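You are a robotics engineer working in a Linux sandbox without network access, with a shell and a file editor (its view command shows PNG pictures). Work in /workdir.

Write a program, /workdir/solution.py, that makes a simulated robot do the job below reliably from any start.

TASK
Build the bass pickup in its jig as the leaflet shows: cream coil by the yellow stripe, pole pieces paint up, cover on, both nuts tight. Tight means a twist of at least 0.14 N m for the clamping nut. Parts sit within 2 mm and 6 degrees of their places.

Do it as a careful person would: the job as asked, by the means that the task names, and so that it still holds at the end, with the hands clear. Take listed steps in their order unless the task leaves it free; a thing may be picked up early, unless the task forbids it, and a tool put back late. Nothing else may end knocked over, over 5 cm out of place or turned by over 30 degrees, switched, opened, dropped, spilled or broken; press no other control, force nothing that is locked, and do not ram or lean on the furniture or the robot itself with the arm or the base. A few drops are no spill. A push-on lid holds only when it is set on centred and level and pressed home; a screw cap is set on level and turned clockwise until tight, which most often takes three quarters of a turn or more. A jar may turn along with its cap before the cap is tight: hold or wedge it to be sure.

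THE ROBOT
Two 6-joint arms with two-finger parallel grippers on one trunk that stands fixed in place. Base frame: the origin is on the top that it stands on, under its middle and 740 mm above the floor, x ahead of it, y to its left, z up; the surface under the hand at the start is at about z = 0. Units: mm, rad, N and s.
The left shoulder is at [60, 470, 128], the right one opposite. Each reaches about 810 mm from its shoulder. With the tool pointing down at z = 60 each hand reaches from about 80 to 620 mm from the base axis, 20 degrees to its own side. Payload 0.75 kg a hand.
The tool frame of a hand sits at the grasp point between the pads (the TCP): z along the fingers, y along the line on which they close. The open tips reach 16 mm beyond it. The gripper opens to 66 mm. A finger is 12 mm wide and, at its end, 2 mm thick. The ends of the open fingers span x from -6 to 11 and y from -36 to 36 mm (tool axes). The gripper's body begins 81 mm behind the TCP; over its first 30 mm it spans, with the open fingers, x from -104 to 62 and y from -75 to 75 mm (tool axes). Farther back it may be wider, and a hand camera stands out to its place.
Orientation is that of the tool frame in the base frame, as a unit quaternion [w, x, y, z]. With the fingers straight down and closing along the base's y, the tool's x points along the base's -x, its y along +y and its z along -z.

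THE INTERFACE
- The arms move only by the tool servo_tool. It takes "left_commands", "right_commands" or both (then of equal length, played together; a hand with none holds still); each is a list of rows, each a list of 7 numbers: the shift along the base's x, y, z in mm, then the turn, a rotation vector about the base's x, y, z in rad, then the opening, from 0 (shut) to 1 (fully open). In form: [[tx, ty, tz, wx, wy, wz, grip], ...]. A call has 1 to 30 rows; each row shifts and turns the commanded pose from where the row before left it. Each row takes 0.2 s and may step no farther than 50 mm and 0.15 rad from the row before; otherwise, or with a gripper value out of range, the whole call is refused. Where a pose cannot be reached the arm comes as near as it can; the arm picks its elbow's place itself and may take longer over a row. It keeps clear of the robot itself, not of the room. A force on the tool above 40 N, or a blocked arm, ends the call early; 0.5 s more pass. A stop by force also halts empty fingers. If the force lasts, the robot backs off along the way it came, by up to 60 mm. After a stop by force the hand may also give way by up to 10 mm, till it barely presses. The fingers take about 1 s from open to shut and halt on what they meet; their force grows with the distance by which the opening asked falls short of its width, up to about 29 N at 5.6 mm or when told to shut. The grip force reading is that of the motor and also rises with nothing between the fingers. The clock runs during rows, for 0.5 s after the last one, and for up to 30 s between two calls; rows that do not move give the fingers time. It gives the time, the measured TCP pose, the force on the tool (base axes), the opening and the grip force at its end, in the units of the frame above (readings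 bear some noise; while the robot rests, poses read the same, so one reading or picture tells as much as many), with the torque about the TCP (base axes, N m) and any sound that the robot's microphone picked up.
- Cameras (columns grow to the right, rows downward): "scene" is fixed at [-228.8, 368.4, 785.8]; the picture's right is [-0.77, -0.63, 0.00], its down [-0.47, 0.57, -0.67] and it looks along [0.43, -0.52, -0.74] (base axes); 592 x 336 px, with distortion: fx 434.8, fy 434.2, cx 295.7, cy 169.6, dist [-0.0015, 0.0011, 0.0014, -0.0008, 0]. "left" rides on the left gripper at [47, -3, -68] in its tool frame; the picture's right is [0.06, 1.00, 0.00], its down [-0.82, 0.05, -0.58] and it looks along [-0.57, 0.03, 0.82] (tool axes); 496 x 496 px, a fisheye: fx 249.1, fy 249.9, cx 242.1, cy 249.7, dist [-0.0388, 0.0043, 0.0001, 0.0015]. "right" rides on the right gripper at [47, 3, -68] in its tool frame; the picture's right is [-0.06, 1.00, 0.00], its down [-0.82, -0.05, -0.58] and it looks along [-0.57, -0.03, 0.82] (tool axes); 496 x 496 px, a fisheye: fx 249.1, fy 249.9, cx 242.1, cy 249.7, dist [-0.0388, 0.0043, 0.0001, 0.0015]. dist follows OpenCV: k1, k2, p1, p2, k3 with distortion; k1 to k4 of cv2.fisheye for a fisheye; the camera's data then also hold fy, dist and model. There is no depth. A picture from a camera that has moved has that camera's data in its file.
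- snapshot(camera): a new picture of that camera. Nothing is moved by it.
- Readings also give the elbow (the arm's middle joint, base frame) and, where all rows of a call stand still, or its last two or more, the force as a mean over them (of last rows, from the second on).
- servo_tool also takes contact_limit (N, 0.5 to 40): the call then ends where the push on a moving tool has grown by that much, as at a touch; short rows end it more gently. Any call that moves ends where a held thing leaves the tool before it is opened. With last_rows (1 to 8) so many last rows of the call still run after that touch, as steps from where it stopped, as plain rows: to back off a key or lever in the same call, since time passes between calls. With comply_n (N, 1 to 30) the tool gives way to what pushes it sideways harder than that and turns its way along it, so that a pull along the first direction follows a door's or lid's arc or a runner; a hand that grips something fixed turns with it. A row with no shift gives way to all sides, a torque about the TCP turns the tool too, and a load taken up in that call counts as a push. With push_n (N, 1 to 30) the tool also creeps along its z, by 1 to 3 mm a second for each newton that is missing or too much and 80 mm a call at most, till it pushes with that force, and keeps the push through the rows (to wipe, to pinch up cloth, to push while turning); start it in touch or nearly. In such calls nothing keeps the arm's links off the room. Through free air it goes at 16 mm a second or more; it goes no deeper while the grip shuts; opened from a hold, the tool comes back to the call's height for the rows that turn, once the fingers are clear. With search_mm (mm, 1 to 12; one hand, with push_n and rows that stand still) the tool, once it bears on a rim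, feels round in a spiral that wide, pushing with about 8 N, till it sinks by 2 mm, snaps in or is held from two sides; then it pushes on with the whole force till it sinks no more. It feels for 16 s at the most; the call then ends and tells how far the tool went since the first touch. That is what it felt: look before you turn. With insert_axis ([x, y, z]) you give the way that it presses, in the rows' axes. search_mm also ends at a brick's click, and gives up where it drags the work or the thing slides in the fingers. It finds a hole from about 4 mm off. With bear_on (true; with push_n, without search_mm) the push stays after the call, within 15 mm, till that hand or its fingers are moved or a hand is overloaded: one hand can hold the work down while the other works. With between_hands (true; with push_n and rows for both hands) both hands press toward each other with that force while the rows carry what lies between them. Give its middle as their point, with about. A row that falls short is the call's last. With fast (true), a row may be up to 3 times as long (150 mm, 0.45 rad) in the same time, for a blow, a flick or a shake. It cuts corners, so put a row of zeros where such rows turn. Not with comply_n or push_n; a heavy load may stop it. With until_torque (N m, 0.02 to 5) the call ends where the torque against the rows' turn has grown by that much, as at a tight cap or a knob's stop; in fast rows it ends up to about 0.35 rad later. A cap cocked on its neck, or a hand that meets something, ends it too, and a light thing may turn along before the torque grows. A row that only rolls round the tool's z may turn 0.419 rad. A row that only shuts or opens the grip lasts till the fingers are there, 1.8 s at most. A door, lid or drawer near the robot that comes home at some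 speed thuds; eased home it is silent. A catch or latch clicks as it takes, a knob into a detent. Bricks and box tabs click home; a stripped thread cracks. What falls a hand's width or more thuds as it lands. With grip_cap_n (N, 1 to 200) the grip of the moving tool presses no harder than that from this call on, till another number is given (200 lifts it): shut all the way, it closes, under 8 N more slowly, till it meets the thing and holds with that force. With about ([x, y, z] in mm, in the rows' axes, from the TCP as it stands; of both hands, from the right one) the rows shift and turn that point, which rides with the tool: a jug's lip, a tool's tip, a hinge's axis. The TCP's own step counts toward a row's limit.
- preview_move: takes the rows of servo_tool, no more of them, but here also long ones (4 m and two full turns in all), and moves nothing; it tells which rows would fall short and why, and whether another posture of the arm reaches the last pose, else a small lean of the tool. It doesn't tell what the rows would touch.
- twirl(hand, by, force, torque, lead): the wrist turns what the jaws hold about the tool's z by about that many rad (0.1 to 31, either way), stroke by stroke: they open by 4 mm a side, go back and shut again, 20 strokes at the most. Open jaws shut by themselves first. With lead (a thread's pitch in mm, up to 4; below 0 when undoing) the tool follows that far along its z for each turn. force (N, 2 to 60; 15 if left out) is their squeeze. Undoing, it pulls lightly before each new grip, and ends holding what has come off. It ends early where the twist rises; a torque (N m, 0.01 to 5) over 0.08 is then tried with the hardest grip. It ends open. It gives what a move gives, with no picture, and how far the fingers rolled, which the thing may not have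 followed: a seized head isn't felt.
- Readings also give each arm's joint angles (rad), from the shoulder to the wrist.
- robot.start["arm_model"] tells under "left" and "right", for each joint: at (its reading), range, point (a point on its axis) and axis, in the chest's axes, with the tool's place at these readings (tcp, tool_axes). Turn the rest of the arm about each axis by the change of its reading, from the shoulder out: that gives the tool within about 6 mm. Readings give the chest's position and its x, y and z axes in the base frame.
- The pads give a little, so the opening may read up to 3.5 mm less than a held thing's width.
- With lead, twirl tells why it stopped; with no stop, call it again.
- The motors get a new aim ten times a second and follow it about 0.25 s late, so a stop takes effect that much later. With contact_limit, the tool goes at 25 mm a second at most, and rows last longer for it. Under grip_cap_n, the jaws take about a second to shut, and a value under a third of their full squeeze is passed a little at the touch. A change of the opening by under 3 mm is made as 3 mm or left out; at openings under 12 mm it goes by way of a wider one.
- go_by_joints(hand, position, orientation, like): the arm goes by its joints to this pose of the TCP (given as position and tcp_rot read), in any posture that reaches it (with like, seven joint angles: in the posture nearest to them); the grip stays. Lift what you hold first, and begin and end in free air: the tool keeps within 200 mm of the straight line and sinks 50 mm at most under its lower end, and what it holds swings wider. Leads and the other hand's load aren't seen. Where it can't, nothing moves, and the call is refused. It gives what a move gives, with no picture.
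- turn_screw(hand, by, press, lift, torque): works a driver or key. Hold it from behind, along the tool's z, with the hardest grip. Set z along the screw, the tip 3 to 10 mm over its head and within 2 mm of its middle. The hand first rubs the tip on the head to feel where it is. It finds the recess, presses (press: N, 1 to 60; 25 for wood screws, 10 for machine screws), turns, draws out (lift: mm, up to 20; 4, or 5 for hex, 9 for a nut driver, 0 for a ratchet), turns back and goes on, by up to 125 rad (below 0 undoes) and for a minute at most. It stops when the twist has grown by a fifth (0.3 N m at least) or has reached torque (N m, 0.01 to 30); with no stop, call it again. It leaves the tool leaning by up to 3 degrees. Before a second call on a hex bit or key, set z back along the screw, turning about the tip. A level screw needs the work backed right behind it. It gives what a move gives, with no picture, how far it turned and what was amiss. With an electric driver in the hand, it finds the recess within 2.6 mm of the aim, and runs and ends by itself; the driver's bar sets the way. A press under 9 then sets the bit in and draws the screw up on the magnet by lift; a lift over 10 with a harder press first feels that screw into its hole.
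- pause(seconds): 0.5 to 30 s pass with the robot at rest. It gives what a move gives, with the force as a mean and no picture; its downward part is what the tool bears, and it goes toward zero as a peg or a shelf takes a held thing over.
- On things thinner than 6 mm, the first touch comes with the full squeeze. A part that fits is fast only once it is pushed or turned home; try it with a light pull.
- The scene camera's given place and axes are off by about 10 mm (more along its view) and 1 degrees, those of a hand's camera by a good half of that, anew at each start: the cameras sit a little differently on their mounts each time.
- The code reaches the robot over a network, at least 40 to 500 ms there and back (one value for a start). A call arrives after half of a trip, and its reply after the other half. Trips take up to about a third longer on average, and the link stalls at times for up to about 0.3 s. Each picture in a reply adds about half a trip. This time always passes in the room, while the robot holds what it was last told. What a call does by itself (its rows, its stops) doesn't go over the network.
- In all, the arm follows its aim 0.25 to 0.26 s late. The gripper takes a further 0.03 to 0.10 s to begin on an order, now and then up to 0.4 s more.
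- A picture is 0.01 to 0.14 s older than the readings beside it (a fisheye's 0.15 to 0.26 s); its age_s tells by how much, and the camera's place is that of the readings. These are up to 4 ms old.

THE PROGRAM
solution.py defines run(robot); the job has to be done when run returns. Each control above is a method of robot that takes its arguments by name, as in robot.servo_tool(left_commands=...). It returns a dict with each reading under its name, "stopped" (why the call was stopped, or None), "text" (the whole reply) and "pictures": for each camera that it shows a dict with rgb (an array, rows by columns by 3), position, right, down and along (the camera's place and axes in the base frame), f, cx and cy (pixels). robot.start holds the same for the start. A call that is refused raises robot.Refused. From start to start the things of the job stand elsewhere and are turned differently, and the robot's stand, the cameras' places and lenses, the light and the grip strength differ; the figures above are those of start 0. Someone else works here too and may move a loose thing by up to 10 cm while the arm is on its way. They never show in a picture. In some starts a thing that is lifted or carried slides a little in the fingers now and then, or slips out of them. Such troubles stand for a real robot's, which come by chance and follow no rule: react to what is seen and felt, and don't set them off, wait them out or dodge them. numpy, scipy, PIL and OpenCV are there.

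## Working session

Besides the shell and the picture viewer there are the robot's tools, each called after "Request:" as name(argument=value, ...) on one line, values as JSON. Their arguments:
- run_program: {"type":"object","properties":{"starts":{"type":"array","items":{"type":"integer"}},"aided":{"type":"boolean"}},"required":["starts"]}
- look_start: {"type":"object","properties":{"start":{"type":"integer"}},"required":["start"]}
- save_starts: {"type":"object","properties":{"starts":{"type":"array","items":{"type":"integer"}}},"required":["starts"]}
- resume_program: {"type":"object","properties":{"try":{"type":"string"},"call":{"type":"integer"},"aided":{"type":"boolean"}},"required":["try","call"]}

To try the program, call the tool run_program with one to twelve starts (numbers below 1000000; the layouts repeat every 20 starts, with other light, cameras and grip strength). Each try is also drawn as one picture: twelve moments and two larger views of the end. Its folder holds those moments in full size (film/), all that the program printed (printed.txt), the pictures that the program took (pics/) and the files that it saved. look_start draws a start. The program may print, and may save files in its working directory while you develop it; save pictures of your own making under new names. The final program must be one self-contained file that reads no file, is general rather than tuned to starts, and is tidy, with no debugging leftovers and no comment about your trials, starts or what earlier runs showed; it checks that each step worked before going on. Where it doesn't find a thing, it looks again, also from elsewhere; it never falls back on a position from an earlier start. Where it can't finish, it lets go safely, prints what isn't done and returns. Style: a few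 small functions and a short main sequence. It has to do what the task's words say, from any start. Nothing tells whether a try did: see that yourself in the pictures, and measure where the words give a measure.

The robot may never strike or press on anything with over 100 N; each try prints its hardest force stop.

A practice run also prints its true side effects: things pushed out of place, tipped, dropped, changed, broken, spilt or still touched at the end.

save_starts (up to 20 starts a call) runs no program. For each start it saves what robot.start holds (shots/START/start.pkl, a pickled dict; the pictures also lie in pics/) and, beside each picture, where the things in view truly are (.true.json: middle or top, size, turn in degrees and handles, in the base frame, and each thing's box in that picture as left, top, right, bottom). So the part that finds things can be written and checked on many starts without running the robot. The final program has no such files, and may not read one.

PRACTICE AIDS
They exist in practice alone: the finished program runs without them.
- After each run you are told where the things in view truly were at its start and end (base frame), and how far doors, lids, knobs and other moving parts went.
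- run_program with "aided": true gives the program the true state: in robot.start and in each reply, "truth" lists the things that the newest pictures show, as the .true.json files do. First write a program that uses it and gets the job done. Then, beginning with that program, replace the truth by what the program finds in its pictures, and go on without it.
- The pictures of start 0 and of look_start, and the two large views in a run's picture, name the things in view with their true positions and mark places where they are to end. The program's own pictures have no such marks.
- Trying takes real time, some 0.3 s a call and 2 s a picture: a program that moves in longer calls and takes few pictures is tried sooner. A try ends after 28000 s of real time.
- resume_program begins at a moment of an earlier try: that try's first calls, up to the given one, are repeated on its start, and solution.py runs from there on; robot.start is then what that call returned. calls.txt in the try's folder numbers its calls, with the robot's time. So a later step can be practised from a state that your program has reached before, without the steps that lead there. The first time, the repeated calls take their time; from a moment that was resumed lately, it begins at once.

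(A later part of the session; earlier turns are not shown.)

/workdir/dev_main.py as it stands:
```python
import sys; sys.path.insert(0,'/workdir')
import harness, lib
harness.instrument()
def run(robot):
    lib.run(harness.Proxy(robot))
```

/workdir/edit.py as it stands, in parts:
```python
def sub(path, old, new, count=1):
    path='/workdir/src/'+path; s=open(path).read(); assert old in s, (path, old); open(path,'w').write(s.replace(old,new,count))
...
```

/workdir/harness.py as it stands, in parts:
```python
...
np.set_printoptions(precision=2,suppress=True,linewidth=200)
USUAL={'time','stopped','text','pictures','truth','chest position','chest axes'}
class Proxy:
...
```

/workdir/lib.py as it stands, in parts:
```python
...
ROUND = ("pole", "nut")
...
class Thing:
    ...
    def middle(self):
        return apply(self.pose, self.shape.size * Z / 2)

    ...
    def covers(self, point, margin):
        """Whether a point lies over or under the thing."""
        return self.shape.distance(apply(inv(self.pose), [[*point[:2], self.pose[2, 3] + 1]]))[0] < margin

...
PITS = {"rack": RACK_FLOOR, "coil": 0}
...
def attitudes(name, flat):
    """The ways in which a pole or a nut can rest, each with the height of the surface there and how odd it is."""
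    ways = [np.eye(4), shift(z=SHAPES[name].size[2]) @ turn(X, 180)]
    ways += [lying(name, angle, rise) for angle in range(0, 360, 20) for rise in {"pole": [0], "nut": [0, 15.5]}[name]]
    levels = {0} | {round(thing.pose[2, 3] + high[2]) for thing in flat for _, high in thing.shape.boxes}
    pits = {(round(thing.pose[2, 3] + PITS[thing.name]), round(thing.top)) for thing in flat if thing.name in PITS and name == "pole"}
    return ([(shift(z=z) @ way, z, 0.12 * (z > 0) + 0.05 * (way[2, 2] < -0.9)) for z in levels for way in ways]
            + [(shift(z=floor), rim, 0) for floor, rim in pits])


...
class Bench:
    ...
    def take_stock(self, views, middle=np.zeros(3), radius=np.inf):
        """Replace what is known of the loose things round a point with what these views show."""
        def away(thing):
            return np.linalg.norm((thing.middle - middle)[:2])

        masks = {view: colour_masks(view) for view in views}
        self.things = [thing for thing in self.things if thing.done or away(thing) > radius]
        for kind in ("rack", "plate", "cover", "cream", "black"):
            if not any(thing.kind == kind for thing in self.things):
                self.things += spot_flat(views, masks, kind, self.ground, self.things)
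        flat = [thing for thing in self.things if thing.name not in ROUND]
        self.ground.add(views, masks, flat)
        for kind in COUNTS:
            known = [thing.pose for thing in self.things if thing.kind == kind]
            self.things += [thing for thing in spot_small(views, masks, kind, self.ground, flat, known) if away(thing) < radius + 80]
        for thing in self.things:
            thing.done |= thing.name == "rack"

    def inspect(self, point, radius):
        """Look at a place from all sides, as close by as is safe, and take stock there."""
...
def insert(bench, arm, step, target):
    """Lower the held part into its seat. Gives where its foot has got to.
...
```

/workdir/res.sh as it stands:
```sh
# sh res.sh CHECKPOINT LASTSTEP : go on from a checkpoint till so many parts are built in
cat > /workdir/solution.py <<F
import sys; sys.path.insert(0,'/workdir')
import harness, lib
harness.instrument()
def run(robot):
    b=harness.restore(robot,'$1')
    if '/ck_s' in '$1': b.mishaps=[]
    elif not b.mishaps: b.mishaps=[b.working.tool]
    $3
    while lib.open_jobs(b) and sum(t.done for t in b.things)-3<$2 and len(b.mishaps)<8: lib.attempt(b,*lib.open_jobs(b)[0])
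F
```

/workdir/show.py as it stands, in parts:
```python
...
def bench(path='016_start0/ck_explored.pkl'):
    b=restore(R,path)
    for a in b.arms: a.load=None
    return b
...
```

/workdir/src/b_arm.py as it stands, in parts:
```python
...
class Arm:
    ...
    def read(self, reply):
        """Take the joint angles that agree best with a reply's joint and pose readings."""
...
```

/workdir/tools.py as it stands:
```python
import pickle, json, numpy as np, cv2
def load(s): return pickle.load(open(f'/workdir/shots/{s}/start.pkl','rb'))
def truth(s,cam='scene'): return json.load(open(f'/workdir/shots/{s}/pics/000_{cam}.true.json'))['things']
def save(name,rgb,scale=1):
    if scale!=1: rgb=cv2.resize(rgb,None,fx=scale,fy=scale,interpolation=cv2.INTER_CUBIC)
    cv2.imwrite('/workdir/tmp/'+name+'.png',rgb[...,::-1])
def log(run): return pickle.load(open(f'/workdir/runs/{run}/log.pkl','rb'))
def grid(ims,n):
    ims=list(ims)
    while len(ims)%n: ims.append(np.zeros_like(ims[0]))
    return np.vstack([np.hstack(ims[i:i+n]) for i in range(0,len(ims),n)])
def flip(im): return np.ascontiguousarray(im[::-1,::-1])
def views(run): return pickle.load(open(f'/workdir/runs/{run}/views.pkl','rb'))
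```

```bash
cd /workdir && grep -v "^ \[\|   round\|   flat" runs/062_start44/log.txt | cut -c1-210; cat > tmp/t2.py <<'E'
import sys; sys.path.insert(0,'/workdir')
from show import *
import glob,re
# poles on the rack: believed height
for f in sorted(glob.glob('runs/05[36]*/ck_explored.pkl')):
    b=bench(f[5:]); rack=[t for t in b.things if t.kind=='rack']
    print(f[5:17],[(t.kind,round(t.middle[2],1),t.upright) for t in b.things if t.name=='pole' and rack and rack[0].covers(t.middle,0)], len(rack), len([t for t in b.things if t.name=='pole']))
E
python tmp/t2.py
```

```text
FETCH blue right 17.2 [ 302.5  -253.08   10.02] [0. 0. 1.] to [331.7   25.19  30.  ] lean 10
ODD 272 taken 
[0] track blue 0.79 30 [-1.4 -0.3  0.1  0.   0.   0. ]
   filled 0.83
ODD 276 taken 
[1] track blue 0.55 21 [ 0.   0.2  0.1  0.  -0.  -0. ]
   filled 0.74
ODD 286 taken 
[2] load blue 0.61 51 [-0.6  0.   0.  -0.  -0.   0. ]
jig  0.83 127 [ 0.1  0.4 -0.2 -0.  -0.   0. ]
base black 0.89 57 [-0.6  0.6 -0.   0.  -0.   0.1]
ODD 290 taken 
[3] load blue 0.52 43 [-0.4  0.   0.  -0.  -0.   0. ]
jig  0.75 103 [ 1.   0.4 -0.   0.  -0.   0.3]
base black 0.88 44 [-1.2  0.5 -0.  -0.  -0.  -0.1]
  lined up 5 [0.36 0.11] 3.37
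  dip [ 0.66  0.18 -4.02] [ 1.  -0.1  4.4]
  lower 2.5 [ 0.17 -0.01  6.79]
ODD 301 taken 
[4] seated blue 1.00 38 [-0.5  0.3 -0.3 -0.  -0.   0. ]
   off [0.49 0.33 0.33] jig 0.82 125 0.85
ODD 302 taken 
[5] checkpoint s6 call 302
053_start0/c [('blue', np.float64(14.0), True)] 1 8
053_start10/ [] 1 8
053_start13/ [('blue', np.float64(14.0), True)] 1 8
053_start17/ [('blue', np.float64(14.0), True)] 1 8
053_start19/ [('red', np.float64(14.0), True)] 1 8
053_start21/ [('red', np.float64(14.0), True), ('blue', np.float64(14.0), True)] 1 8
053_start24/ [('red', np.float64(14.0), True), ('blue', np.float64(14.0), True)] 1 8
053_start25/ [('red', np.float64(14.0), True)] 1 8
053_start3/c [] 1 8
053_start41/ [('red', np.float64(14.0), True), ('blue', np.float64(14.0), True)] 1 8
053_start5/c [('red', np.float64(14.0), True)] 1 8
053_start9/c [('red', np.float64(13.8), True), ('red', np.float64(14.0), True)] 1 8
056_start28/ [('red', np.float64(14.0), True)] 1 8
056_start31/ [] 1 8
056_start32/ [] 1 8
056_start33/ [('blue', np.float64(14.0), True)] 1 8
056_start35/ [('red', np.float64(14.0), True)] 1 8
056_start37/ [('blue', np.float64(14.0), True)] 1 8
056_start39/ [('red', np.float64(14.0), True)] 1 8
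056_start43/ [] 1 8
056_start44/ [('red', np.float64(14.0), True), ('blue', np.float64(10.0), True)] 1 8
056_start46/ [('red', np.float64(14.0), True), ('blue', np.float64(14.0), True)] 1 8
056_start49/ [('red', np.float64(14.0), True), ('red', np.float64(14.0), True)] 1 8
056_start50/ [] 1 8
```

```bash
cd /workdir && python - <<'E'
from edit import *
sub('e_finding.py','''for thing in flat if thing.name in PITS and name == "pole"}''','''for thing in flat
            if thing.name in PITS and thing.done and name == "pole"}''')
sub('f_bench.py','''        flat = [thing for thing in self.things if thing.name not in ROUND]
''','''        flat = [thing for thing in self.things if thing.name not in ROUND]
        for thing in flat:
            thing.done |= thing.name == "rack"
''')
sub('f_bench.py','''        for thing in self.things:
            thing.done |= thing.name == "rack"

''','\n')
E
sed -i "s/USUAL={'time',/USUAL={'taken','time',/" harness.py; sh build.sh; sh res.sh 056_start44/ck_s6.pkl 7 "lib.attempt(b,lambda b,s: lib.check_coil(b,b.working,s),lib.make_steps()[6])"; cat solution.py; grep -n "def take_stock" -A 20 lib.py
```

```text
import sys; sys.path.insert(0,'/workdir')
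import harness, lib
harness.instrument()
def run(robot):
    b=harness.restore(robot,'056_start44/ck_s6.pkl')
    if '/ck_s' in '056_start44/ck_s6.pkl': b.mishaps=[]
    elif not b.mishaps: b.mishaps=[b.working.tool]
    lib.attempt(b,lambda b,s: lib.check_coil(b,b.working,s),lib.make_steps()[6])
    while lib.open_jobs(b) and sum(t.done for t in b.things)-3<7 and len(b.mishaps)<8: lib.attempt(b,*lib.open_jobs(b)[0])
1045:    def take_stock(self, views, middle=np.zeros(3), radius=np.inf):
1046-        """Replace what is known of the loose things round a point with what these views show."""
1047-        def away(thing):
1048-            return np.linalg.norm((thing.middle - middle)[:2])
1049-
1050-        masks = {view: colour_masks(view) for view in views}
1051-        self.things = [thing for thing in self.things if thing.done or away(thing) > radius]
1052-        for kind in ("rack", "plate", "cover", "cream", "black"):
1053-            if not any(thing.kind == kind for thing in self.things):
1054-                self.things += spot_flat(views, masks, kind, self.ground, self.things)
1055-        flat = [thing for thing in self.things if thing.name not in ROUND]
1056-        for thing in flat:
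1057-            thing.done |= thing.name == "rack"
1058-        self.ground.add(views, masks, flat)
1059-        for kind in COUNTS:
1060-            known = [thing.pose for thing in self.things if thing.kind == kind]
1061-            self.things += [thing for thing in spot_small(views, masks, kind, self.ground, flat, known) if away(thing) < radius + 80]
1062-
1063-    def inspect(self, point, radius):
1064-        """Look at a place from all sides, as close by as is safe, and take stock there."""
1065-        arm = self.nearest(point)
```

Request:
resume_program(try="056_start44", call=314)

```text
start 44: the program ran to its end; ended at 1463 s after 454 calls; force stops 0; side effects: none; picture: runs/063_start44/film.png
truly, at the start (base frame, mm): pickup baseplate middle [283.0, 235.0, 18.0], turned -90.0 degrees; pickup coil middle [353.0, 139.0, 6.0], turned 3.0 degrees; pole piece middle [173.0, -217.0, 10.0], turned 56.0 degrees; pole piece middle [161.0, -257.0, 10.0], turned -20.0 degrees; pole piece middle [245.0, -256.0, 10.0], turned 78.0 degrees; pole piece middle [304.0, -280.0, 14.0], turned -90.0 degrees; pickup coil middle [374.0, 355.0, 6.0], turned -120.0 degrees; pole piece middle [327.0, -144.0, 10.0], turned -153.0 degrees; pole piece middle [187.0, -182.0, 10.0], turned -105.0 degrees; pole piece middle [213.0, -101.0, 10.0], turned -8.0 degrees; pole piece middle [304.0, -250.0, 14.0], turned -90.0 degrees; pickup cover middle [476.0, 210.0, 10.0], turned -97.0 degrees; clamping nut middle [467.0, -148.0, 11.0], turned -49.0 degrees; clamping nut middle [392.0, -337.0, 11.0], turned -81.0 degrees; leaflet middle [633.0, -102.0, 133.0], turned -97.0 degrees
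truly, at the end (base frame, mm): pickup baseplate middle [313.0, 0.0, 32.0], turned -90.0 degrees; pickup coil middle [297.0, 0.0, 36.0], turned 90.0 degrees; pole piece middle [173.0, -217.0, 10.0], turned 56.0 degrees; pole piece middle [161.0, -257.0, 10.0], turned -20.0 degrees; pole piece middle [245.0, -256.0, 10.0], turned 78.0 degrees; pole piece middle [304.0, -280.0, 14.0], turned -90.0 degrees; pickup coil middle [330.0, 0.0, 36.0], turned -90.0 degrees; pole piece middle [330.0, -29.0, 40.0], turned -76.0 degrees; pole piece middle [330.0, -10.0, 40.0], turned 92.0 degrees; pole piece middle [330.0, 9.0, 40.0], turned 21.0 degrees; pole piece middle [330.0, 28.0, 40.0], turned -133.0 degrees; pickup cover middle [476.0, 210.0, 10.0], turned -97.0 degrees; clamping nut middle [467.0, -148.0, 11.0], turned -49.0 degrees; clamping nut middle [392.0, -337.0, 11.0], turned -81.0 degrees; leaflet middle [633.0, -102.0, 133.0], turned -97.0 degrees
Mishap on trying to fit a blue pole: the coil has come out of its seat
Mishap on trying to fit a black coil: the pole is no longer where it was
Mishap on trying to fit a black coil: the pole is no longer where it was
```

```bash
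cd /workdir && grep -v "^ \[\|   round\|   flat\|^jig\|^base\|lower\|   off" runs/063_start44/log.txt | cut -c1-260 | head -90
```

```text
[0] [1] seated black 0.14 9 [ 0.2  0.   1.1  0.4  0.2 -0.3]
[2] seated black 0.52 26 [-0.5 -0.1 -3.4  0.1 -0.5  0. ]
[3] seated black 0.49 29 [-0.2 -0.  -1.4 -0.  -0.2  0.1]
TROUBLE the coil has come out of its seat
checkpoint t326 call 326
STOCK cover[480,204,10] red[242,-258,10] red[160,-256,10] red[172,-216,10] red[300,-283,14] nut~[467,-153,11] nut~[390,-341,11] black[435,43,6] blue[334,25,40] blue[331,-13,39] blue[330,-32,39] blue[327,3,40]
[8] seated black 0.10 7 [-0.  -0.   0.2  0.5 -0.1 -0.5]
[9] seated black 0.52 30 [-0.5 -0.3 -3.3  0.3 -0.5  0.1]
[10] seated black 0.48 34 [-0.1 -0.  -1.6  0.4 -0.2  0.3]
[11] track blue 0.50 41 [ 0.9  0.9  0.8 -0.  -0.   0. ]
   filled 0.8
[12] track blue 0.56 46 [-0.4 -0.2  1.5 -0.  -0.   0. ]
   filled 0.8
[13] load blue 0.74 61 [ 0.2  0.  -0.  -0.  -0.  -0. ]
[14] track blue 0.89 68 [-1.1 -1.   0.2 -0.   0.   0. ]
   filled 0.67
[15] track blue 0.88 67 [-0.  -0.3  0.1  0.   0.  -0. ]
   filled 0.61
[16] load blue 0.51 42 [ 0.1  0.   0.  -0.  -0.   0. ]
[17] track blue 0.35 26 [-1.   0.2 -0.   0.   0.   0. ]
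   filled 0.71
[18] track blue 0.41 24 [ 4.6 -0.8 -0.3  0.  -0.   0. ]
   filled 0.45
TROUBLE the pole is no longer where it was
checkpoint t417 call 417
STOCK cover[480,204,10] red[242,-258,10] red[160,-256,10] red[172,-216,10] red[300,-283,14] nut~[467,-153,11] nut~[390,-341,11] blue[211,118,11] blue[211,-80,10] black[434,42,6] blue[325,2,40] blue[331,-14,39]
[23] seated black 0.13 13 [ 0.  -0.1  0.3  0.6 -0.  -0.4]
[24] seated black 0.40 32 [-0.4  0.  -3.7 -0.1 -0.3  0.1]
[25] seated black 0.39 37 [-0.2 -0.1 -0.8  0.  -0.4  0. ]
[26] track blue 0.85 67 [ 0.7 -0.3  0.1 -0.   0.   0. ]
   filled 0.36
[27] track blue 0.75 59 [-0.   0.   0.1 -0.   0.   0. ]
   filled 0.04
TROUBLE the pole is no longer where it was
checkpoint t456 call 456
STOCK cover[480,204,10] red[242,-258,10] red[160,-256,10] red[172,-216,10] red[300,-283,14] nut~[467,-153,11] nut~[390,-341,11] blue[211,118,11] blue[211,-80,10] black[434,43,6] blue[326,3,40] blue[331,-13,40]
[32] seated black 0.11 10 [-0.  -0.2  0.8  0.9 -0.1 -0.6]
[33] seated black 0.38 30 [-0.6 -0.1 -3.3  0.1 -0.6  0.2]
[34] seated black 0.33 34 [-0.2  0.1 -1.4 -0.1 -0.2  0.1]
[35] track blue 0.60 47 [ 0.3 -0.5  0.3 -0.  -0.  -0. ]
   filled 0.65
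[36] track blue 0.58 45 [ 0.   0.   0.1 -0.   0.  -0. ]
   filled 0.66
[37] load blue 0.58 49 [ 0.4 -0.   0.   0.   0.   0. ]
[38] track blue 0.95 74 [-0.3  0.3  0.2  0.  -0.  -0. ]
   filled 0.7
[39] track blue 0.92 73 [-0.1 -0.2  0.   0.  -0.   0. ]
   filled 0.73
[40] load blue 0.66 57 [-0.  0.  0. -0.  0. -0.]
FETCH black left 10.2 [434.4   42.56   6.  ] [0. 0. 1.] to [331.21  -3.31  30.  ] lean 15
[41] track black 0.84 113 [ 0.8 -0.2 -1.  -0.  -0.  -0.4]
   filled 0.84
[42] track black 0.83 111 [-0.2 -0.1 -0.2  0.1 -0.  -0. ]
   filled 0.83
[43] load black 0.61 75 [ 0.1 -0.7 -0.3  0.8  0.   0.1]
[44] load black 0.65 80 [ 0.  -0.7 -0.2  0.6 -0.   0.1]
  lined up 3 [0.08 0.11] 4.1
  dip [ 0.17  0.17 -3.81] [-1.1  1.1  2.8]
[45] seated black 0.90 120 [ 0.  -0.5 -0.3 -0.  -0.2  0.1]
checkpoint s2 call 575
FETCH blue right 6.8 [210.71 -79.64  10.13] [0.02 0.03 1.  ] to [330.72 -31.8   30.  ] lean 2
[46] track blue 0.86 74 [-0.7  2.6 -0.1 -0.  -0.  -0. ]
   filled 0.91
[47] track blue 0.88 75 [ 0.2 -0.1 -0.1  0.  -0.   0. ]
   filled 0.96
[48] load blue 0.66 56 [-0.1  0.  -0.  -0.   0.   0. ]
[49] load blue 0.62 53 [-0.1  0.  -0.  -0.  -0.  -0. ]
  lined up 7 [ 0.13 -0.51] 4.27
  dip [0.87 0.5  1.16] [-3.8 -4.5  8.6]
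  stir 1.5 [0.95 0.69 1.17] [ -7.3 -11.3   5.4]
[50] load blue 0.62 53 [ 1.1 -0.   0.   0.   0.   0. ]
[51] load blue 0.61 52 [ 1. -0.  0.  0.  0. -0.]
  lined up 5 [ 0.06 -0.46] 4.4
  dip [-0.1  -0.22 -3.9 ] [-5.6 -6.9  2.3]
[52] seated blue 1.00 40 [ 0.   0.1  1.1 -0.   0.   0. ]
[53] checkpoint s3 call 623
FETCH blue right 7.5 [ 410.8  -119.08   10.  ] [ 0. -0.  1.] to [331.04 -12.8   30.  ] lean 10
[54] track blue 0.72 60 [ 0.7 -0.3  0.  -0.   0.   0. ]
   filled 0.91
[55] track blue 0.96 80 [-0.3 -0.   0.1 -0.  -0.  -0. ]
   filled 0.94
[56] load blue 0.60 50 [-1.  0.  0.  0. -0.  0.]
[57] load blue 0.59 49 [-0.8  0.   0.  -0.  -0.   0. ]
  lined up 3 [ 0.23 -0.31] 4.54
  dip [-0.09 -0.58 -5.68] [ -7.6 -11.7  -0.1]
[58] seated blue 1.00 36 [-0.7  0.5 -1.7 -0.  -0.   0. ]
[59] checkpoint s4 call 656
FETCH blue left 7.6 [369.97 158.26  10.39] [-0.02 -0.1   1.  ] to [331.37   6.19  30.  ] lean 13
[60] track blue 0.72 61 [ 0.7 -1.4 -0.1  0.   0.  -0. ]
   filled 0.87
```

View /workdir/runs/063_start44/film.png

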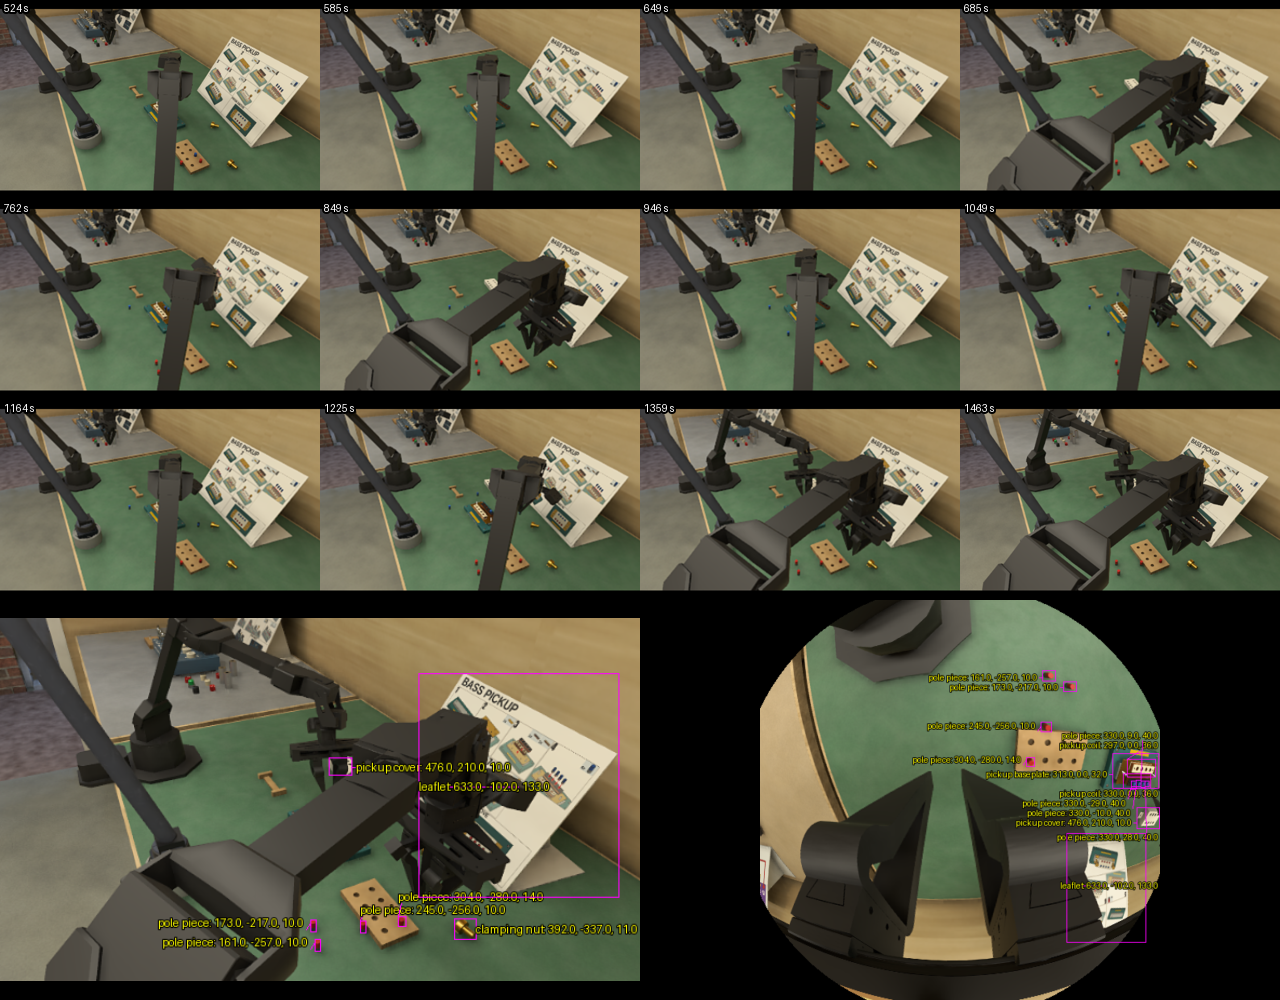

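```bash
cd /workdir && cp dev_main.py solution.py && cat > ends.py <<'E'
"""Summarise the logs of a batch: mishaps, odd replies, nips."""
import sys,glob,re
for f in sorted(sum((glob.glob(f'runs/{r}*/log.txt') for r in sys.argv[1:]),[])):
    t=open(f).read()
    print(f.split('/')[1], 'TROUBLE',len(re.findall('TROUBLE',t)), 'DRAG',t.count('DRAG'), 'fetch',t.count('FETCH'), 'odd',set(re.findall(r'ODD \d+ (.{0,60})',t)), 'nips',[max(map(float,m.split())) for m in re.findall(r'nip \[([^\]]*)\]',t)])
E
```

```text
(no output)
```

Request:
run_program(starts=[54,56,58,60,61,62,65,67,68,71,72,75])

```text
start 54: the program ran to its end; ended at 2196 s after 1123 calls; force stops 0; side effects: none; picture: runs/064_start54/film.png
truly, at the start (base frame, mm): pickup baseplate middle [183.0, 285.0, 18.0], turned -90.0 degrees; pickup coil middle [302.0, 229.0, 6.0], turned 87.0 degrees; pole piece middle [143.0, -134.0, 10.0], turned -110.0 degrees; pole piece middle [70.0, -115.0, 10.0], turned -47.0 degrees; pole piece middle [71.0, 6.0, 10.0], turned 42.0 degrees; pole piece middle [204.0, -230.0, 14.0], turned -90.0 degrees; pickup coil middle [327.0, 424.0, 6.0], turned 15.0 degrees; pole piece middle [251.0, -277.0, 10.0], turned 167.0 degrees; pole piece middle [242.0, -76.0, 10.0], turned 123.0 degrees; pole piece middle [263.0, -140.0, 10.0], turned 147.0 degrees; pickup cover middle [439.0, 315.0, 10.0], turned -8.0 degrees; clamping nut middle [369.0, -69.0, 11.0], turned 95.0 degrees; clamping nut middle [311.0, -84.0, 11.0], turned 128.0 degrees; leaflet middle [522.0, -17.0, 133.0], turned -88.0 degrees
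truly, at the end (base frame, mm): pickup baseplate middle [213.0, 50.0, 32.0], turned -90.0 degrees; pickup coil middle [196.0, 50.0, 36.0], turned 90.0 degrees; pole piece middle [196.0, 59.0, 40.0], turned -15.0 degrees; pole piece middle [196.0, 40.0, 40.0], turned -14.0 degrees; pole piece middle [196.0, 78.0, 40.0], turned -68.0 degrees; pole piece middle [196.0, 21.0, 40.0], turned -158.0 degrees; pickup coil middle [229.0, 50.0, 36.0], turned -90.0 degrees; pole piece middle [229.0, 78.0, 40.0], turned 134.0 degrees; pole piece middle [229.0, 21.0, 40.0], turned 81.0 degrees; pole piece middle [229.0, 59.0, 40.0], turned -15.0 degrees; pole piece middle [229.0, 40.0, 40.0], turned -165.0 degrees; pickup cover middle [213.0, 49.0, 40.0], turned -90.0 degrees; clamping nut middle [213.0, 113.0, 48.0], turned 117.0 degrees; clamping nut middle [213.0, -13.0, 48.0], turned 158.0 degrees
Mishap on trying to fit a cream coil: stopped in row 8 (left hand): the held thing left the tool; the commanded pose is now the measured one
Mishap on trying to fit a nut: stopped in row 5 (right hand): the held thing left the tool; the commanded pose is now the measured one

start 56: the program ran to its end; ended at 2219 s after 1061 calls; force stops 0; side effects: none; picture: runs/064_start56/film.png
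truly, at the start (base frame, mm): pickup baseplate middle [233.0, 235.0, 18.0], turned -90.0 degrees; pickup coil middle [281.0, 128.0, 6.0], turned -6.0 degrees; pole piece middle [104.0, -157.0, 10.0], turned -21.0 degrees; pole piece middle [114.0, -198.0, 10.0], turned 154.0 degrees; pole piece middle [148.0, -142.0, 10.0], turned 43.0 degrees; pole piece middle [128.0, -239.0, 10.0], turned -136.0 degrees; pickup coil middle [318.0, 220.0, 6.0], turned -52.0 degrees; pole piece middle [170.0, -52.0, 10.0], turned 35.0 degrees; pole piece middle [196.0, -260.0, 10.0], turned 158.0 degrees; pole piece middle [165.0, -183.0, 10.0], turned -71.0 degrees; pole piece middle [179.0, -296.0, 5.0], turned 95.0 degrees; pickup cover middle [436.0, 222.0, 10.0], turned -70.0 degrees; clamping nut middle [309.0, -162.0, 11.0], turned -76.0 degrees; clamping nut middle [314.0, -257.0, 11.0], turned -64.0 degrees; leaflet middle [496.0, -113.0, 133.0], turned -82.0 degrees
truly, at the end (base frame, mm): pickup baseplate middle [263.0, 1.0, 32.0], turned -90.0 degrees; pickup coil middle [246.0, 0.0, 36.0], turned -90.0 degrees; pole piece middle [246.0, 29.0, 40.0], turned 15.0 degrees; pole piece middle [246.0, 10.0, 40.0], turned -165.0 degrees; pole piece middle [247.0, -9.0, 40.0], turned 75.0 degrees; pole piece middle [246.0, -28.0, 40.0], turned -135.0 degrees; pickup coil middle [279.0, 0.0, 36.0], turned -90.0 degrees; pole piece middle [280.0, -9.0, 40.0], turned 75.0 degrees; pole piece middle [279.0, 10.0, 40.0], turned -105.0 degrees; pole piece middle [280.0, -28.0, 40.0], turned -75.0 degrees; pole piece middle [280.0, 29.0, 40.0], turned 45.0 degrees; pickup cover middle [263.0, -1.0, 40.0], turned 90.0 degrees; clamping nut middle [263.0, 63.0, 48.0], turned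 -69.0 degrees; clamping nut middle [263.0, -63.0, 48.0], turned -71.0 degrees; leaflet middle [496.0, -113.0, 133.0], turned -82.0 degrees

start 58: the program ran to its end; ended at 2590 s after 1244 calls; force stops 0; side effects: none; picture: runs/064_start58/film.png
truly, at the start (base frame, mm): pickup baseplate middle [83.0, 235.0, 18.0], turned -90.0 degrees; pickup coil middle [208.0, 132.0, 6.0], turned 140.0 degrees; pole piece middle [-7.0, -145.0, 10.0], turned 33.0 degrees; pole piece middle [72.0, -250.0, 14.0], turned -90.0 degrees; pole piece middle [57.0, -140.0, 10.0], turned -86.0 degrees; pole piece middle [275.0, -179.0, 10.0], turned -154.0 degrees; pickup coil middle [170.0, 357.0, 6.0], turned 95.0 degrees; pole piece middle [104.0, -145.0, 5.0], turned -169.0 degrees; pole piece middle [-4.0, -344.0, 10.0], turned -124.0 degrees; pole piece middle [30.0, -127.0, 10.0], turned -89.0 degrees; pole piece middle [-68.0, -267.0, 10.0], turned -85.0 degrees; pickup cover middle [341.0, 244.0, 10.0], turned -135.0 degrees; clamping nut middle [275.0, -132.0, 11.0], turned 50.0 degrees; clamping nut middle [217.0, -267.0, 11.0], turned 177.0 degrees; leaflet middle [440.0, -74.0, 133.0], turned -96.0 degrees
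truly, at the end (base frame, mm): pickup baseplate middle [113.0, 1.0, 32.0], turned -90.0 degrees; pole piece middle [97.0, -9.0, 40.0], turned 15.0 degrees; pole piece middle [97.0, 29.0, 40.0], turned -165.0 degrees; pole piece middle [96.0, -28.0, 40.0], turned -135.0 degrees; pole piece middle [96.0, 10.0, 40.0], turned 105.0 degrees; pole piece middle [129.0, 10.0, 40.0], turned 165.0 degrees; pole piece middle [128.0, 29.0, 40.0], turned 75.0 degrees; pole piece middle [129.0, -9.0, 40.0], turned -15.0 degrees; pole piece middle [129.0, -28.0, 40.0], turned -105.0 degrees; pickup cover middle [113.0, -1.0, 40.0], turned 90.0 degrees; clamping nut middle [113.0, 63.0, 48.0], turned -121.0 degrees; clamping nut middle [113.0, -63.0, 48.0], turned 175.0 degrees; leaflet middle [440.0, -74.0, 133.0], turned -96.0 degrees

start 60: the program ran to its end; ended at 1737 s after 924 calls; force stops 0; side effects: none; picture: runs/064_start60/film.png
truly, at the start (base frame, mm): pickup baseplate middle [233.0, 185.0, 18.0], turned -90.0 degrees; pickup coil middle [416.0, 22.0, 6.0], turned 140.0 degrees; pole piece middle [73.0, -230.0, 10.0], turned -43.0 degrees; pole piece middle [144.0, -315.0, 10.0], turned 14.0 degrees; pole piece middle [153.0, -176.0, 10.0], turned 116.0 degrees; pole piece middle [191.0, -347.0, 10.0], turned -127.0 degrees; pickup coil middle [317.0, 140.0, 6.0], turned 90.0 degrees; pole piece middle [173.0, -229.0, 10.0], turned 5.0 degrees; pole piece middle [222.0, -330.0, 14.0], turned -90.0 degrees; pole piece middle [205.0, -193.0, 10.0], turned 113.0 degrees; pole piece middle [114.0, -221.0, 10.0], turned 143.0 degrees; pickup cover middle [426.0, 152.0, 10.0], turned -117.0 degrees; clamping nut middle [379.0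, -98.0, 11.0], turned -174.0 degrees; clamping nut middle [330.0, -231.0, 11.0], turned 122.0 degrees; leaflet middle [602.0, -106.0, 133.0], turned -90.0 degrees
truly, at the end (base frame, mm): pickup baseplate middle [263.0, -50.0, 32.0], turned -90.0 degrees; pickup coil middle [247.0, -50.0, 36.0], turned 90.0 degrees; pole piece middle [247.0, -60.0, 40.0], turned 2.0 degrees; pole piece middle [247.0, -41.0, 40.0], turned 80.0 degrees; pole piece middle [246.0, -79.0, 40.0], turned 108.0 degrees; pole piece middle [247.0, -22.0, 40.0], turned 120.0 degrees; pickup coil middle [280.0, -50.0, 36.0], turned -90.0 degrees; pole piece middle [280.0, -60.0, 40.0], turned 59.0 degrees; pole piece middle [280.0, -22.0, 40.0], turned -41.0 degrees; pole piece middle [279.0, -79.0, 40.0], turned 104.0 degrees; pole piece middle [280.0, -41.0, 40.0], turned -176.0 degrees; pickup cover middle [262.0, -51.0, 40.0], turned -90.0 degrees; clamping nut middle [263.0, 13.0, 48.0], turned 102.0 degrees; clamping nut middle [263.0, -113.0, 48.0], turned 143.0 degrees

start 61: the program ran to its end; ended at 1989 s after 1051 calls; force stops 0; side effects: none; picture: runs/064_start61/film.png
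truly, at the start (base frame, mm): pickup baseplate middle [233.0, 185.0, 18.0], turned -90.0 degrees; pickup coil middle [315.0, 151.0, 6.0], turned 119.0 degrees; pole piece middle [125.0, -104.0, 10.0], turned -19.0 degrees; pole piece middle [76.0, -249.0, 10.0], turned 90.0 degrees; pole piece middle [109.0, -248.0, 10.0], turned 130.0 degrees; pole piece middle [254.0, -330.0, 14.0], turned -90.0 degrees; pickup coil middle [252.0, 338.0, 6.0], turned 152.0 degrees; pole piece middle [82.0, -173.0, 10.0], turned 87.0 degrees; pole piece middle [222.0, -330.0, 14.0], turned -90.0 degrees; pole piece middle [416.0, -167.0, 10.0], turned -14.0 degrees; pole piece middle [172.0, -212.0, 10.0], turned 78.0 degrees; pickup cover middle [402.0, 151.0, 10.0], turned -81.0 degrees; clamping nut middle [381.0, -65.0, 11.0], turned 66.0 degrees; clamping nut middle [314.0, -234.0, 11.0], turned -64.0 degrees; leaflet middle [590.0, 4.0, 133.0], turned -97.0 degrees
truly, at the end (base frame, mm): pickup baseplate middle [263.0, -50.0, 32.0], turned 90.0 degrees; pickup coil middle [246.0, -50.0, 36.0], turned -90.0 degrees; pole piece middle [246.0, -60.0, 40.0], turned 19.0 degrees; pole piece middle [246.0, -22.0, 40.0], turned 119.0 degrees; pole piece middle [246.0, -79.0, 40.0], turned 116.0 degrees; pole piece middle [246.0, -41.0, 40.0], turned -15.0 degrees; pickup coil middle [279.0, -50.0, 36.0], turned -90.0 degrees; pole piece middle [279.0, -60.0, 40.0], turned 127.0 degrees; pole piece middle [279.0, -22.0, 40.0], turned -20.0 degrees; pole piece middle [279.0, -41.0, 40.0], turned -13.0 degrees; pole piece middle [279.0, -79.0, 40.0], turned 73.0 degrees; pickup cover middle [263.0, -51.0, 40.0], turned 90.0 degrees; clamping nut middle [263.0, -113.0, 48.0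], turned -51.0 degrees; clamping nut middle [263.0, 13.0, 48.0], turned -34.0 degrees
Mishap on trying to fit a cream coil: stopped in row 5 (left hand): the held thing left the tool; the commanded pose is now the measured one
Mishap on trying to fit a cover: the jig can't be made out

start 62: the program ran to its end; ended at 1807 s after 973 calls; force stops 0; side effects: none; picture: runs/064_start62/film.png
truly, at the start (base frame, mm): pickup baseplate middle [133.0, 235.0, 18.0], turned -90.0 degrees; pickup coil middle [199.0, 164.0, 6.0], turned 75.0 degrees; pole piece middle [35.0, -76.0, 10.0], turned -86.0 degrees; pole piece middle [52.0, -145.0, 10.0], turned 166.0 degrees; pole piece middle [64.0, -103.0, 10.0], turned -132.0 degrees; pole piece middle [190.0, -291.0, 10.0], turned 159.0 degrees; pickup coil middle [371.0, 310.0, 6.0], turned -79.0 degrees; pole piece middle [25.0, -145.0, 10.0], turned 7.0 degrees; pole piece middle [101.0, -330.0, 10.0], turned -108.0 degrees; pole piece middle [277.0, -50.0, 10.0], turned 15.0 degrees; pole piece middle [16.0, -204.0, 10.0], turned -149.0 degrees; pickup cover middle [293.0, 170.0, 10.0], turned -63.0 degrees; clamping nut middle [337.0, -83.0, 11.0], turned 99.0 degrees; clamping nut middle [363.0, -287.0, 11.0], turned -49.0 degrees; leaflet middle [487.0, 4.0, 133.0], turned -87.0 degrees
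truly, at the end (base frame, mm): pickup baseplate middle [163.0, 0.0, 32.0], turned -90.0 degrees; pickup coil middle [146.0, 0.0, 36.0], turned 90.0 degrees; pole piece middle [146.0, 28.0, 40.0], turned -100.0 degrees; pole piece middle [146.0, -29.0, 40.0], turned 178.0 degrees; pole piece middle [146.0, 9.0, 40.0], turned 16.0 degrees; pole piece middle [146.0, -10.0, 40.0], turned -139.0 degrees; pickup coil middle [179.0, 0.0, 36.0], turned 90.0 degrees; pole piece middle [179.0, 9.0, 40.0], turned 78.0 degrees; pole piece middle [179.0, 28.0, 40.0], turned 91.0 degrees; pole piece middle [179.0, -29.0, 40.0], turned 24.0 degrees; pole piece middle [179.0, -10.0, 40.0], turned -130.0 degrees; pickup cover middle [163.0, -1.0, 40.0], turned -90.0 degrees; clamping nut middle [163.0, 63.0, 48.0], turned 134.0 degrees; clamping nut middle [163.0, -63.0, 48.0], turned -115.0 degrees
Mishap on trying to fit a black coil: stopped in row 16 (left hand): the held thing left the tool; the commanded pose is now the measured one
Mishap on trying to fit a nut: stopped in row 6 (right hand): the held thing left the tool; the commanded pose is now the measured one

start 65: the program ran to its end; ended at 1582 s after 891 calls; force stops 0; side effects: none; picture: runs/064_start65/film.png
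truly, at the start (base frame, mm): pickup baseplate middle [133.0, 185.0, 18.0], turned -90.0 degrees; pickup coil middle [205.0, 159.0, 6.0], turned -94.0 degrees; pole piece middle [17.0, -177.0, 10.0], turned -53.0 degrees; pole piece middle [122.0, -300.0, 14.0], turned -90.0 degrees; pole piece middle [143.0, -191.0, 10.0], turned 70.0 degrees; pole piece middle [-31.0, -200.0, 10.0], turned -80.0 degrees; pickup coil middle [149.0, 324.0, 6.0], turned -25.0 degrees; pole piece middle [43.0, -129.0, 10.0], turned 0.0 degrees; pole piece middle [61.0, -239.0, 10.0], turned 71.0 degrees; pole piece middle [43.0, -93.0, 10.0], turned 171.0 degrees; pole piece middle [203.0, -241.0, 10.0], turned 143.0 degrees; pickup cover middle [323.0, 186.0, 10.0], turned -121.0 degrees; clamping nut middle [233.0, -141.0, 11.0], turned 89.0 degrees; clamping nut middle [219.0, -199.0, 11.0], turned 130.0 degrees; leaflet middle [421.0, -170.0, 133.0], turned -81.0 degrees
truly, at the end (base frame, mm): pickup baseplate middle [163.0, -50.0, 32.0], turned -90.0 degrees; pickup coil middle [146.0, -50.0, 36.0], turned -90.0 degrees; pole piece middle [146.0, -41.0, 40.0], turned 5.0 degrees; pole piece middle [146.0, -22.0, 40.0], turned -55.0 degrees; pole piece middle [146.0, -79.0, 40.0], turned 75.0 degrees; pole piece middle [146.0, -60.0, 40.0], turned -65.0 degrees; pickup coil middle [179.0, -50.0, 36.0], turned 90.0 degrees; pole piece middle [179.0, -41.0, 40.0], turned 71.0 degrees; pole piece middle [179.0, -60.0, 40.0], turned 109.0 degrees; pole piece middle [179.0, -22.0, 40.0], turned -26.0 degrees; pole piece middle [179.0, -79.0, 40.0], turned 149.0 degrees; pickup cover middle [163.0, -51.0, 40.0], turned -90.0 degrees; clamping nut middle [163.0, -113.0, 48.0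], turned -75.0 degrees; clamping nut middle [163.0, 13.0, 48.0], turned -151.0 degrees; leaflet middle [421.0, -170.0, 133.0], turned -81.0 degrees

start 67: the program ran to its end; ended at 1777 s after 954 calls; force stops 0; side effects: none; picture: runs/064_start67/film.png
truly, at the start (base frame, mm): pickup baseplate middle [283.0, 235.0, 18.0], turned -90.0 degrees; pickup coil middle [381.0, 165.0, 6.0], turned 162.0 degrees; pole piece middle [362.0, -178.0, 10.0], turned -61.0 degrees; pole piece middle [272.0, -250.0, 14.0], turned -90.0 degrees; pole piece middle [304.0, -220.0, 14.0], turned -90.0 degrees; pole piece middle [365.0, -352.0, 10.0], turned -14.0 degrees; pickup coil middle [436.0, 353.0, 6.0], turned 170.0 degrees; pole piece middle [342.0, -125.0, 10.0], turned -4.0 degrees; pole piece middle [272.0, -280.0, 14.0], turned -90.0 degrees; pole piece middle [304.0, -190.0, 14.0], turned -90.0 degrees; pole piece middle [304.0, -250.0, 14.0], turned -90.0 degrees; pickup cover middle [487.0, 208.0, 10.0], turned -94.0 degrees; clamping nut middle [395.0, -126.0, 11.0], turned 42.0 degrees; clamping nut middle [462.0, -223.0, 11.0], turned -155.0 degrees; leaflet middle [649.0, -71.0, 133.0], turned -87.0 degrees
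truly, at the end (base frame, mm): pickup baseplate middle [313.0, 0.0, 32.0], turned -90.0 degrees; pickup coil middle [296.0, 0.0, 36.0], turned 90.0 degrees; pole piece middle [296.0, -10.0, 40.0], turned 11.0 degrees; pole piece middle [296.0, 9.0, 40.0], turned 165.0 degrees; pole piece middle [296.0, 28.0, 40.0], turned 165.0 degrees; pole piece middle [296.0, -29.0, 40.0], turned -41.0 degrees; pickup coil middle [329.0, 0.0, 36.0], turned -90.0 degrees; pole piece middle [329.0, -29.0, 40.0], turned -105.0 degrees; pole piece middle [329.0, 9.0, 40.0], turned 165.0 degrees; pole piece middle [329.0, -10.0, 40.0], turned 164.0 degrees; pole piece middle [329.0, 28.0, 40.0], turned 165.0 degrees; pickup cover middle [313.0, -1.0, 40.0], turned -90.0 degrees; clamping nut middle [313.0, -63.0, 48.0], turned 88.0 degrees; clamping nut middle [313.0, 63.0, 48.0], turned -48.0 degrees

start 68: the program ran to its end; ended at 1856 s after 972 calls; force stops 0; side effects: none; picture: runs/064_start68/film.png
truly, at the start (base frame, mm): pickup baseplate middle [283.0, 235.0, 18.0], turned -90.0 degrees; pickup coil middle [417.0, 2.0, 6.0], turned 115.0 degrees; pole piece middle [272.0, -190.0, 14.0], turned -90.0 degrees; pole piece middle [139.0, -233.0, 10.0], turned -138.0 degrees; pole piece middle [365.0, -195.0, 10.0], turned -155.0 degrees; pole piece middle [337.0, -353.0, 10.0], turned 80.0 degrees; pickup coil middle [386.0, 213.0, 6.0], turned -5.0 degrees; pole piece middle [76.0, -216.0, 10.0], turned -82.0 degrees; pole piece middle [221.0, -213.0, 10.0], turned -144.0 degrees; pole piece middle [412.0, -106.0, 10.0], turned 156.0 degrees; pole piece middle [182.0, -230.0, 10.0], turned 100.0 degrees; pickup cover middle [497.0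, 197.0, 10.0], turned 87.0 degrees; clamping nut middle [337.0, -148.0, 11.0], turned -106.0 degrees; clamping nut middle [386.0, -347.0, 11.0], turned -157.0 degrees; leaflet middle [619.0, -108.0, 133.0], turned -90.0 degrees
truly, at the end (base frame, mm): pickup baseplate middle [313.0, 0.0, 32.0], turned -90.0 degrees; pickup coil middle [296.0, 0.0, 36.0], turned 90.0 degrees; pole piece middle [296.0, 28.0, 40.0], turned 160.0 degrees; pole piece middle [296.0, 9.0, 40.0], turned 104.0 degrees; pole piece middle [296.0, -10.0, 40.0], turned -82.0 degrees; pole piece middle [296.0, -29.0, 40.0], turned 45.0 degrees; pickup coil middle [329.0, 0.0, 36.0], turned 90.0 degrees; pole piece middle [329.0, 9.0, 40.0], turned 135.0 degrees; pole piece middle [329.0, -29.0, 40.0], turned 107.0 degrees; pole piece middle [329.0, 28.0, 40.0], turned 135.0 degrees; pole piece middle [329.0, -10.0, 40.0], turned -15.0 degrees; pickup cover middle [313.0, -1.0, 40.0], turned 90.0 degrees; clamping nut middle [313.0, 63.0, 48.0], turned 75.0 degrees; clamping nut middle [313.0, -63.0, 48.0], turned -122.0 degrees

start 71: the program ran to its end; ended at 1905 s after 910 calls; force stops 0; side effects: none; picture: runs/064_start71/film.png
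truly, at the start (base frame, mm): pickup baseplate middle [283.0, 235.0, 18.0], turned -90.0 degrees; pickup coil middle [441.0, 13.0, 6.0], turned -69.0 degrees; pole piece middle [197.0, -69.0, 10.0], turned 88.0 degrees; pole piece middle [125.0, -156.0, 10.0], turned -173.0 degrees; pole piece middle [329.0, -255.0, 10.0], turned -59.0 degrees; pole piece middle [362.0, -376.0, 10.0], turned 98.0 degrees; pickup coil middle [371.0, 249.0, 6.0], turned 139.0 degrees; pole piece middle [180.0, -234.0, 10.0], turned 0.0 degrees; pole piece middle [218.0, -371.0, 10.0], turned 95.0 degrees; pole piece middle [315.0, -160.0, 10.0], turned 151.0 degrees; pole piece middle [355.0, -190.0, 10.0], turned 139.0 degrees; pickup cover middle [467.0, 153.0, 10.0], turned -86.0 degrees; clamping nut middle [434.0, -138.0, 11.0], turned -4.0 degrees; clamping nut middle [383.0, -241.0, 11.0], turned -95.0 degrees; leaflet middle [641.0, 48.0, 133.0], turned -87.0 degrees
truly, at the end (base frame, mm): pickup baseplate middle [313.0, 0.0, 32.0], turned -90.0 degrees; pickup coil middle [296.0, 0.0, 36.0], turned -90.0 degrees; pole piece middle [296.0, -10.0, 40.0], turned -45.0 degrees; pole piece middle [296.0, 9.0, 40.0], turned 57.0 degrees; pole piece middle [296.0, 28.0, 40.0], turned -170.0 degrees; pole piece middle [296.0, -29.0, 40.0], turned 97.0 degrees; pickup coil middle [329.0, 0.0, 36.0], turned 90.0 degrees; pole piece middle [329.0, -10.0, 40.0], turned -129.0 degrees; pole piece middle [329.0, 9.0, 40.0], turned -19.0 degrees; pole piece middle [329.0, 28.0, 40.0], turned 153.0 degrees; pole piece middle [329.0, -29.0, 40.0], turned 47.0 degrees; pickup cover middle [313.0, -1.0, 40.0], turned -90.0 degrees; clamping nut middle [313.0, -63.0, 48.0], turned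 -16.0 degrees; clamping nut middle [313.0, 63.0, 48.0], turned 157.0 degrees

start 72: the program ran to its end; ended at 1551 s after 866 calls; force stops 0; side effects: none; picture: runs/064_start72/film.png
truly, at the start (base frame, mm): pickup baseplate middle [283.0, 235.0, 18.0], turned -90.0 degrees; pickup coil middle [352.0, 172.0, 6.0], turned -69.0 degrees; pole piece middle [412.0, -97.0, 10.0], turned 144.0 degrees; pole piece middle [246.0, -242.0, 10.0], turned 145.0 degrees; pole piece middle [205.0, -210.0, 10.0], turned 39.0 degrees; pole piece middle [139.0, -162.0, 10.0], turned -112.0 degrees; pickup coil middle [363.0, 284.0, 6.0], turned -90.0 degrees; pole piece middle [375.0, -247.0, 10.0], turned -10.0 degrees; pole piece middle [222.0, -125.0, 10.0], turned -34.0 degrees; pole piece middle [174.0, -129.0, 10.0], turned 168.0 degrees; pole piece middle [270.0, -349.0, 10.0], turned -80.0 degrees; pickup cover middle [444.0, 278.0, 10.0], turned -107.0 degrees; clamping nut middle [454.0, -198.0, 11.0], turned -70.0 degrees; clamping nut middle [478.0, -279.0, 11.0], turned 110.0 degrees; leaflet middle [651.0, 27.0, 133.0], turned -89.0 degrees
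truly, at the end (base frame, mm): pickup baseplate middle [313.0, 1.0, 32.0], turned -90.0 degrees; pickup coil middle [297.0, 0.0, 36.0], turned 90.0 degrees; pole piece middle [297.0, -9.0, 40.0], turned -157.0 degrees; pole piece middle [297.0, 29.0, 40.0], turned -92.0 degrees; pole piece middle [297.0, -29.0, 40.0], turned -15.0 degrees; pole piece middle [297.0, 9.0, 40.0], turned 132.0 degrees; pickup coil middle [330.0, 0.0, 36.0], turned 90.0 degrees; pole piece middle [330.0, -10.0, 40.0], turned -105.0 degrees; pole piece middle [330.0, 9.0, 40.0], turned -163.0 degrees; pole piece middle [331.0, 28.0, 40.0], turned 77.0 degrees; pole piece middle [330.0, -29.0, 40.0], turned -168.0 degrees; pickup cover middle [313.0, -1.0, 40.0], turned -90.0 degrees; clamping nut middle [313.0, 63.0, 48.0], turned 166.0 degrees; clamping nut middle [313.0, -63.0, 48.0], turned -32.0 degrees

start 75: the program ran to its end; ended at 1778 s after 985 calls; force stops 0; side effects: none; picture: runs/064_start75/film.png
truly, at the start (base frame, mm): pickup baseplate middle [133.0, 235.0, 18.0], turned -90.0 degrees; pickup coil middle [325.0, 18.0, 6.0], turned -156.0 degrees; pole piece middle [180.0, -239.0, 10.0], turned -40.0 degrees; pole piece middle [106.0, -132.0, 10.0], turned -35.0 degrees; pole piece middle [73.0, -97.0, 10.0], turned 93.0 degrees; pole piece middle [154.0, -280.0, 14.0], turned -90.0 degrees; pickup coil middle [224.0, 252.0, 6.0], turned 65.0 degrees; pole piece middle [-18.0, -213.0, 10.0], turned 29.0 degrees; pole piece middle [202.0, -365.0, 10.0], turned -145.0 degrees; pole piece middle [96.0, -238.0, 10.0], turned 146.0 degrees; pole piece middle [47.0, -283.0, 10.0], turned 171.0 degrees; pickup cover middle [321.0,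 248.0, 10.0], turned -70.0 degrees; clamping nut middle [295.0, -65.0, 11.0], turned 29.0 degrees; clamping nut middle [293.0, -212.0, 11.0], turned 169.0 degrees; leaflet middle [516.0, -78.0, 133.0], turned -88.0 degrees
truly, at the end (base frame, mm): pickup baseplate middle [163.0, 1.0, 32.0], turned -90.0 degrees; pickup coil middle [147.0, 0.0, 36.0], turned -90.0 degrees; pole piece middle [147.0, 28.0, 40.0], turned -135.0 degrees; pole piece middle [148.0, -29.0, 40.0], turned -42.0 degrees; pole piece middle [147.0, 9.0, 40.0], turned -108.0 degrees; pole piece middle [147.0, -10.0, 40.0], turned -45.0 degrees; pickup coil middle [180.0, 0.0, 36.0], turned 90.0 degrees; pole piece middle [180.0, -29.0, 40.0], turned 13.0 degrees; pole piece middle [180.0, 9.0, 40.0], turned 105.0 degrees; pole piece middle [180.0, 28.0, 40.0], turned -135.0 degrees; pole piece middle [180.0, -10.0, 40.0], turned -165.0 degrees; pickup cover middle [164.0, -1.0, 40.0], turned -90.0 degrees; clamping nut middle [163.0, 63.0, 48.0], turned -140.0 degrees; clamping nut middle [163.0, -63.0, 48.0], turned 158.0 degrees; leaflet middle [516.0, -78.0, 133.0], turned -88.0 degrees
```

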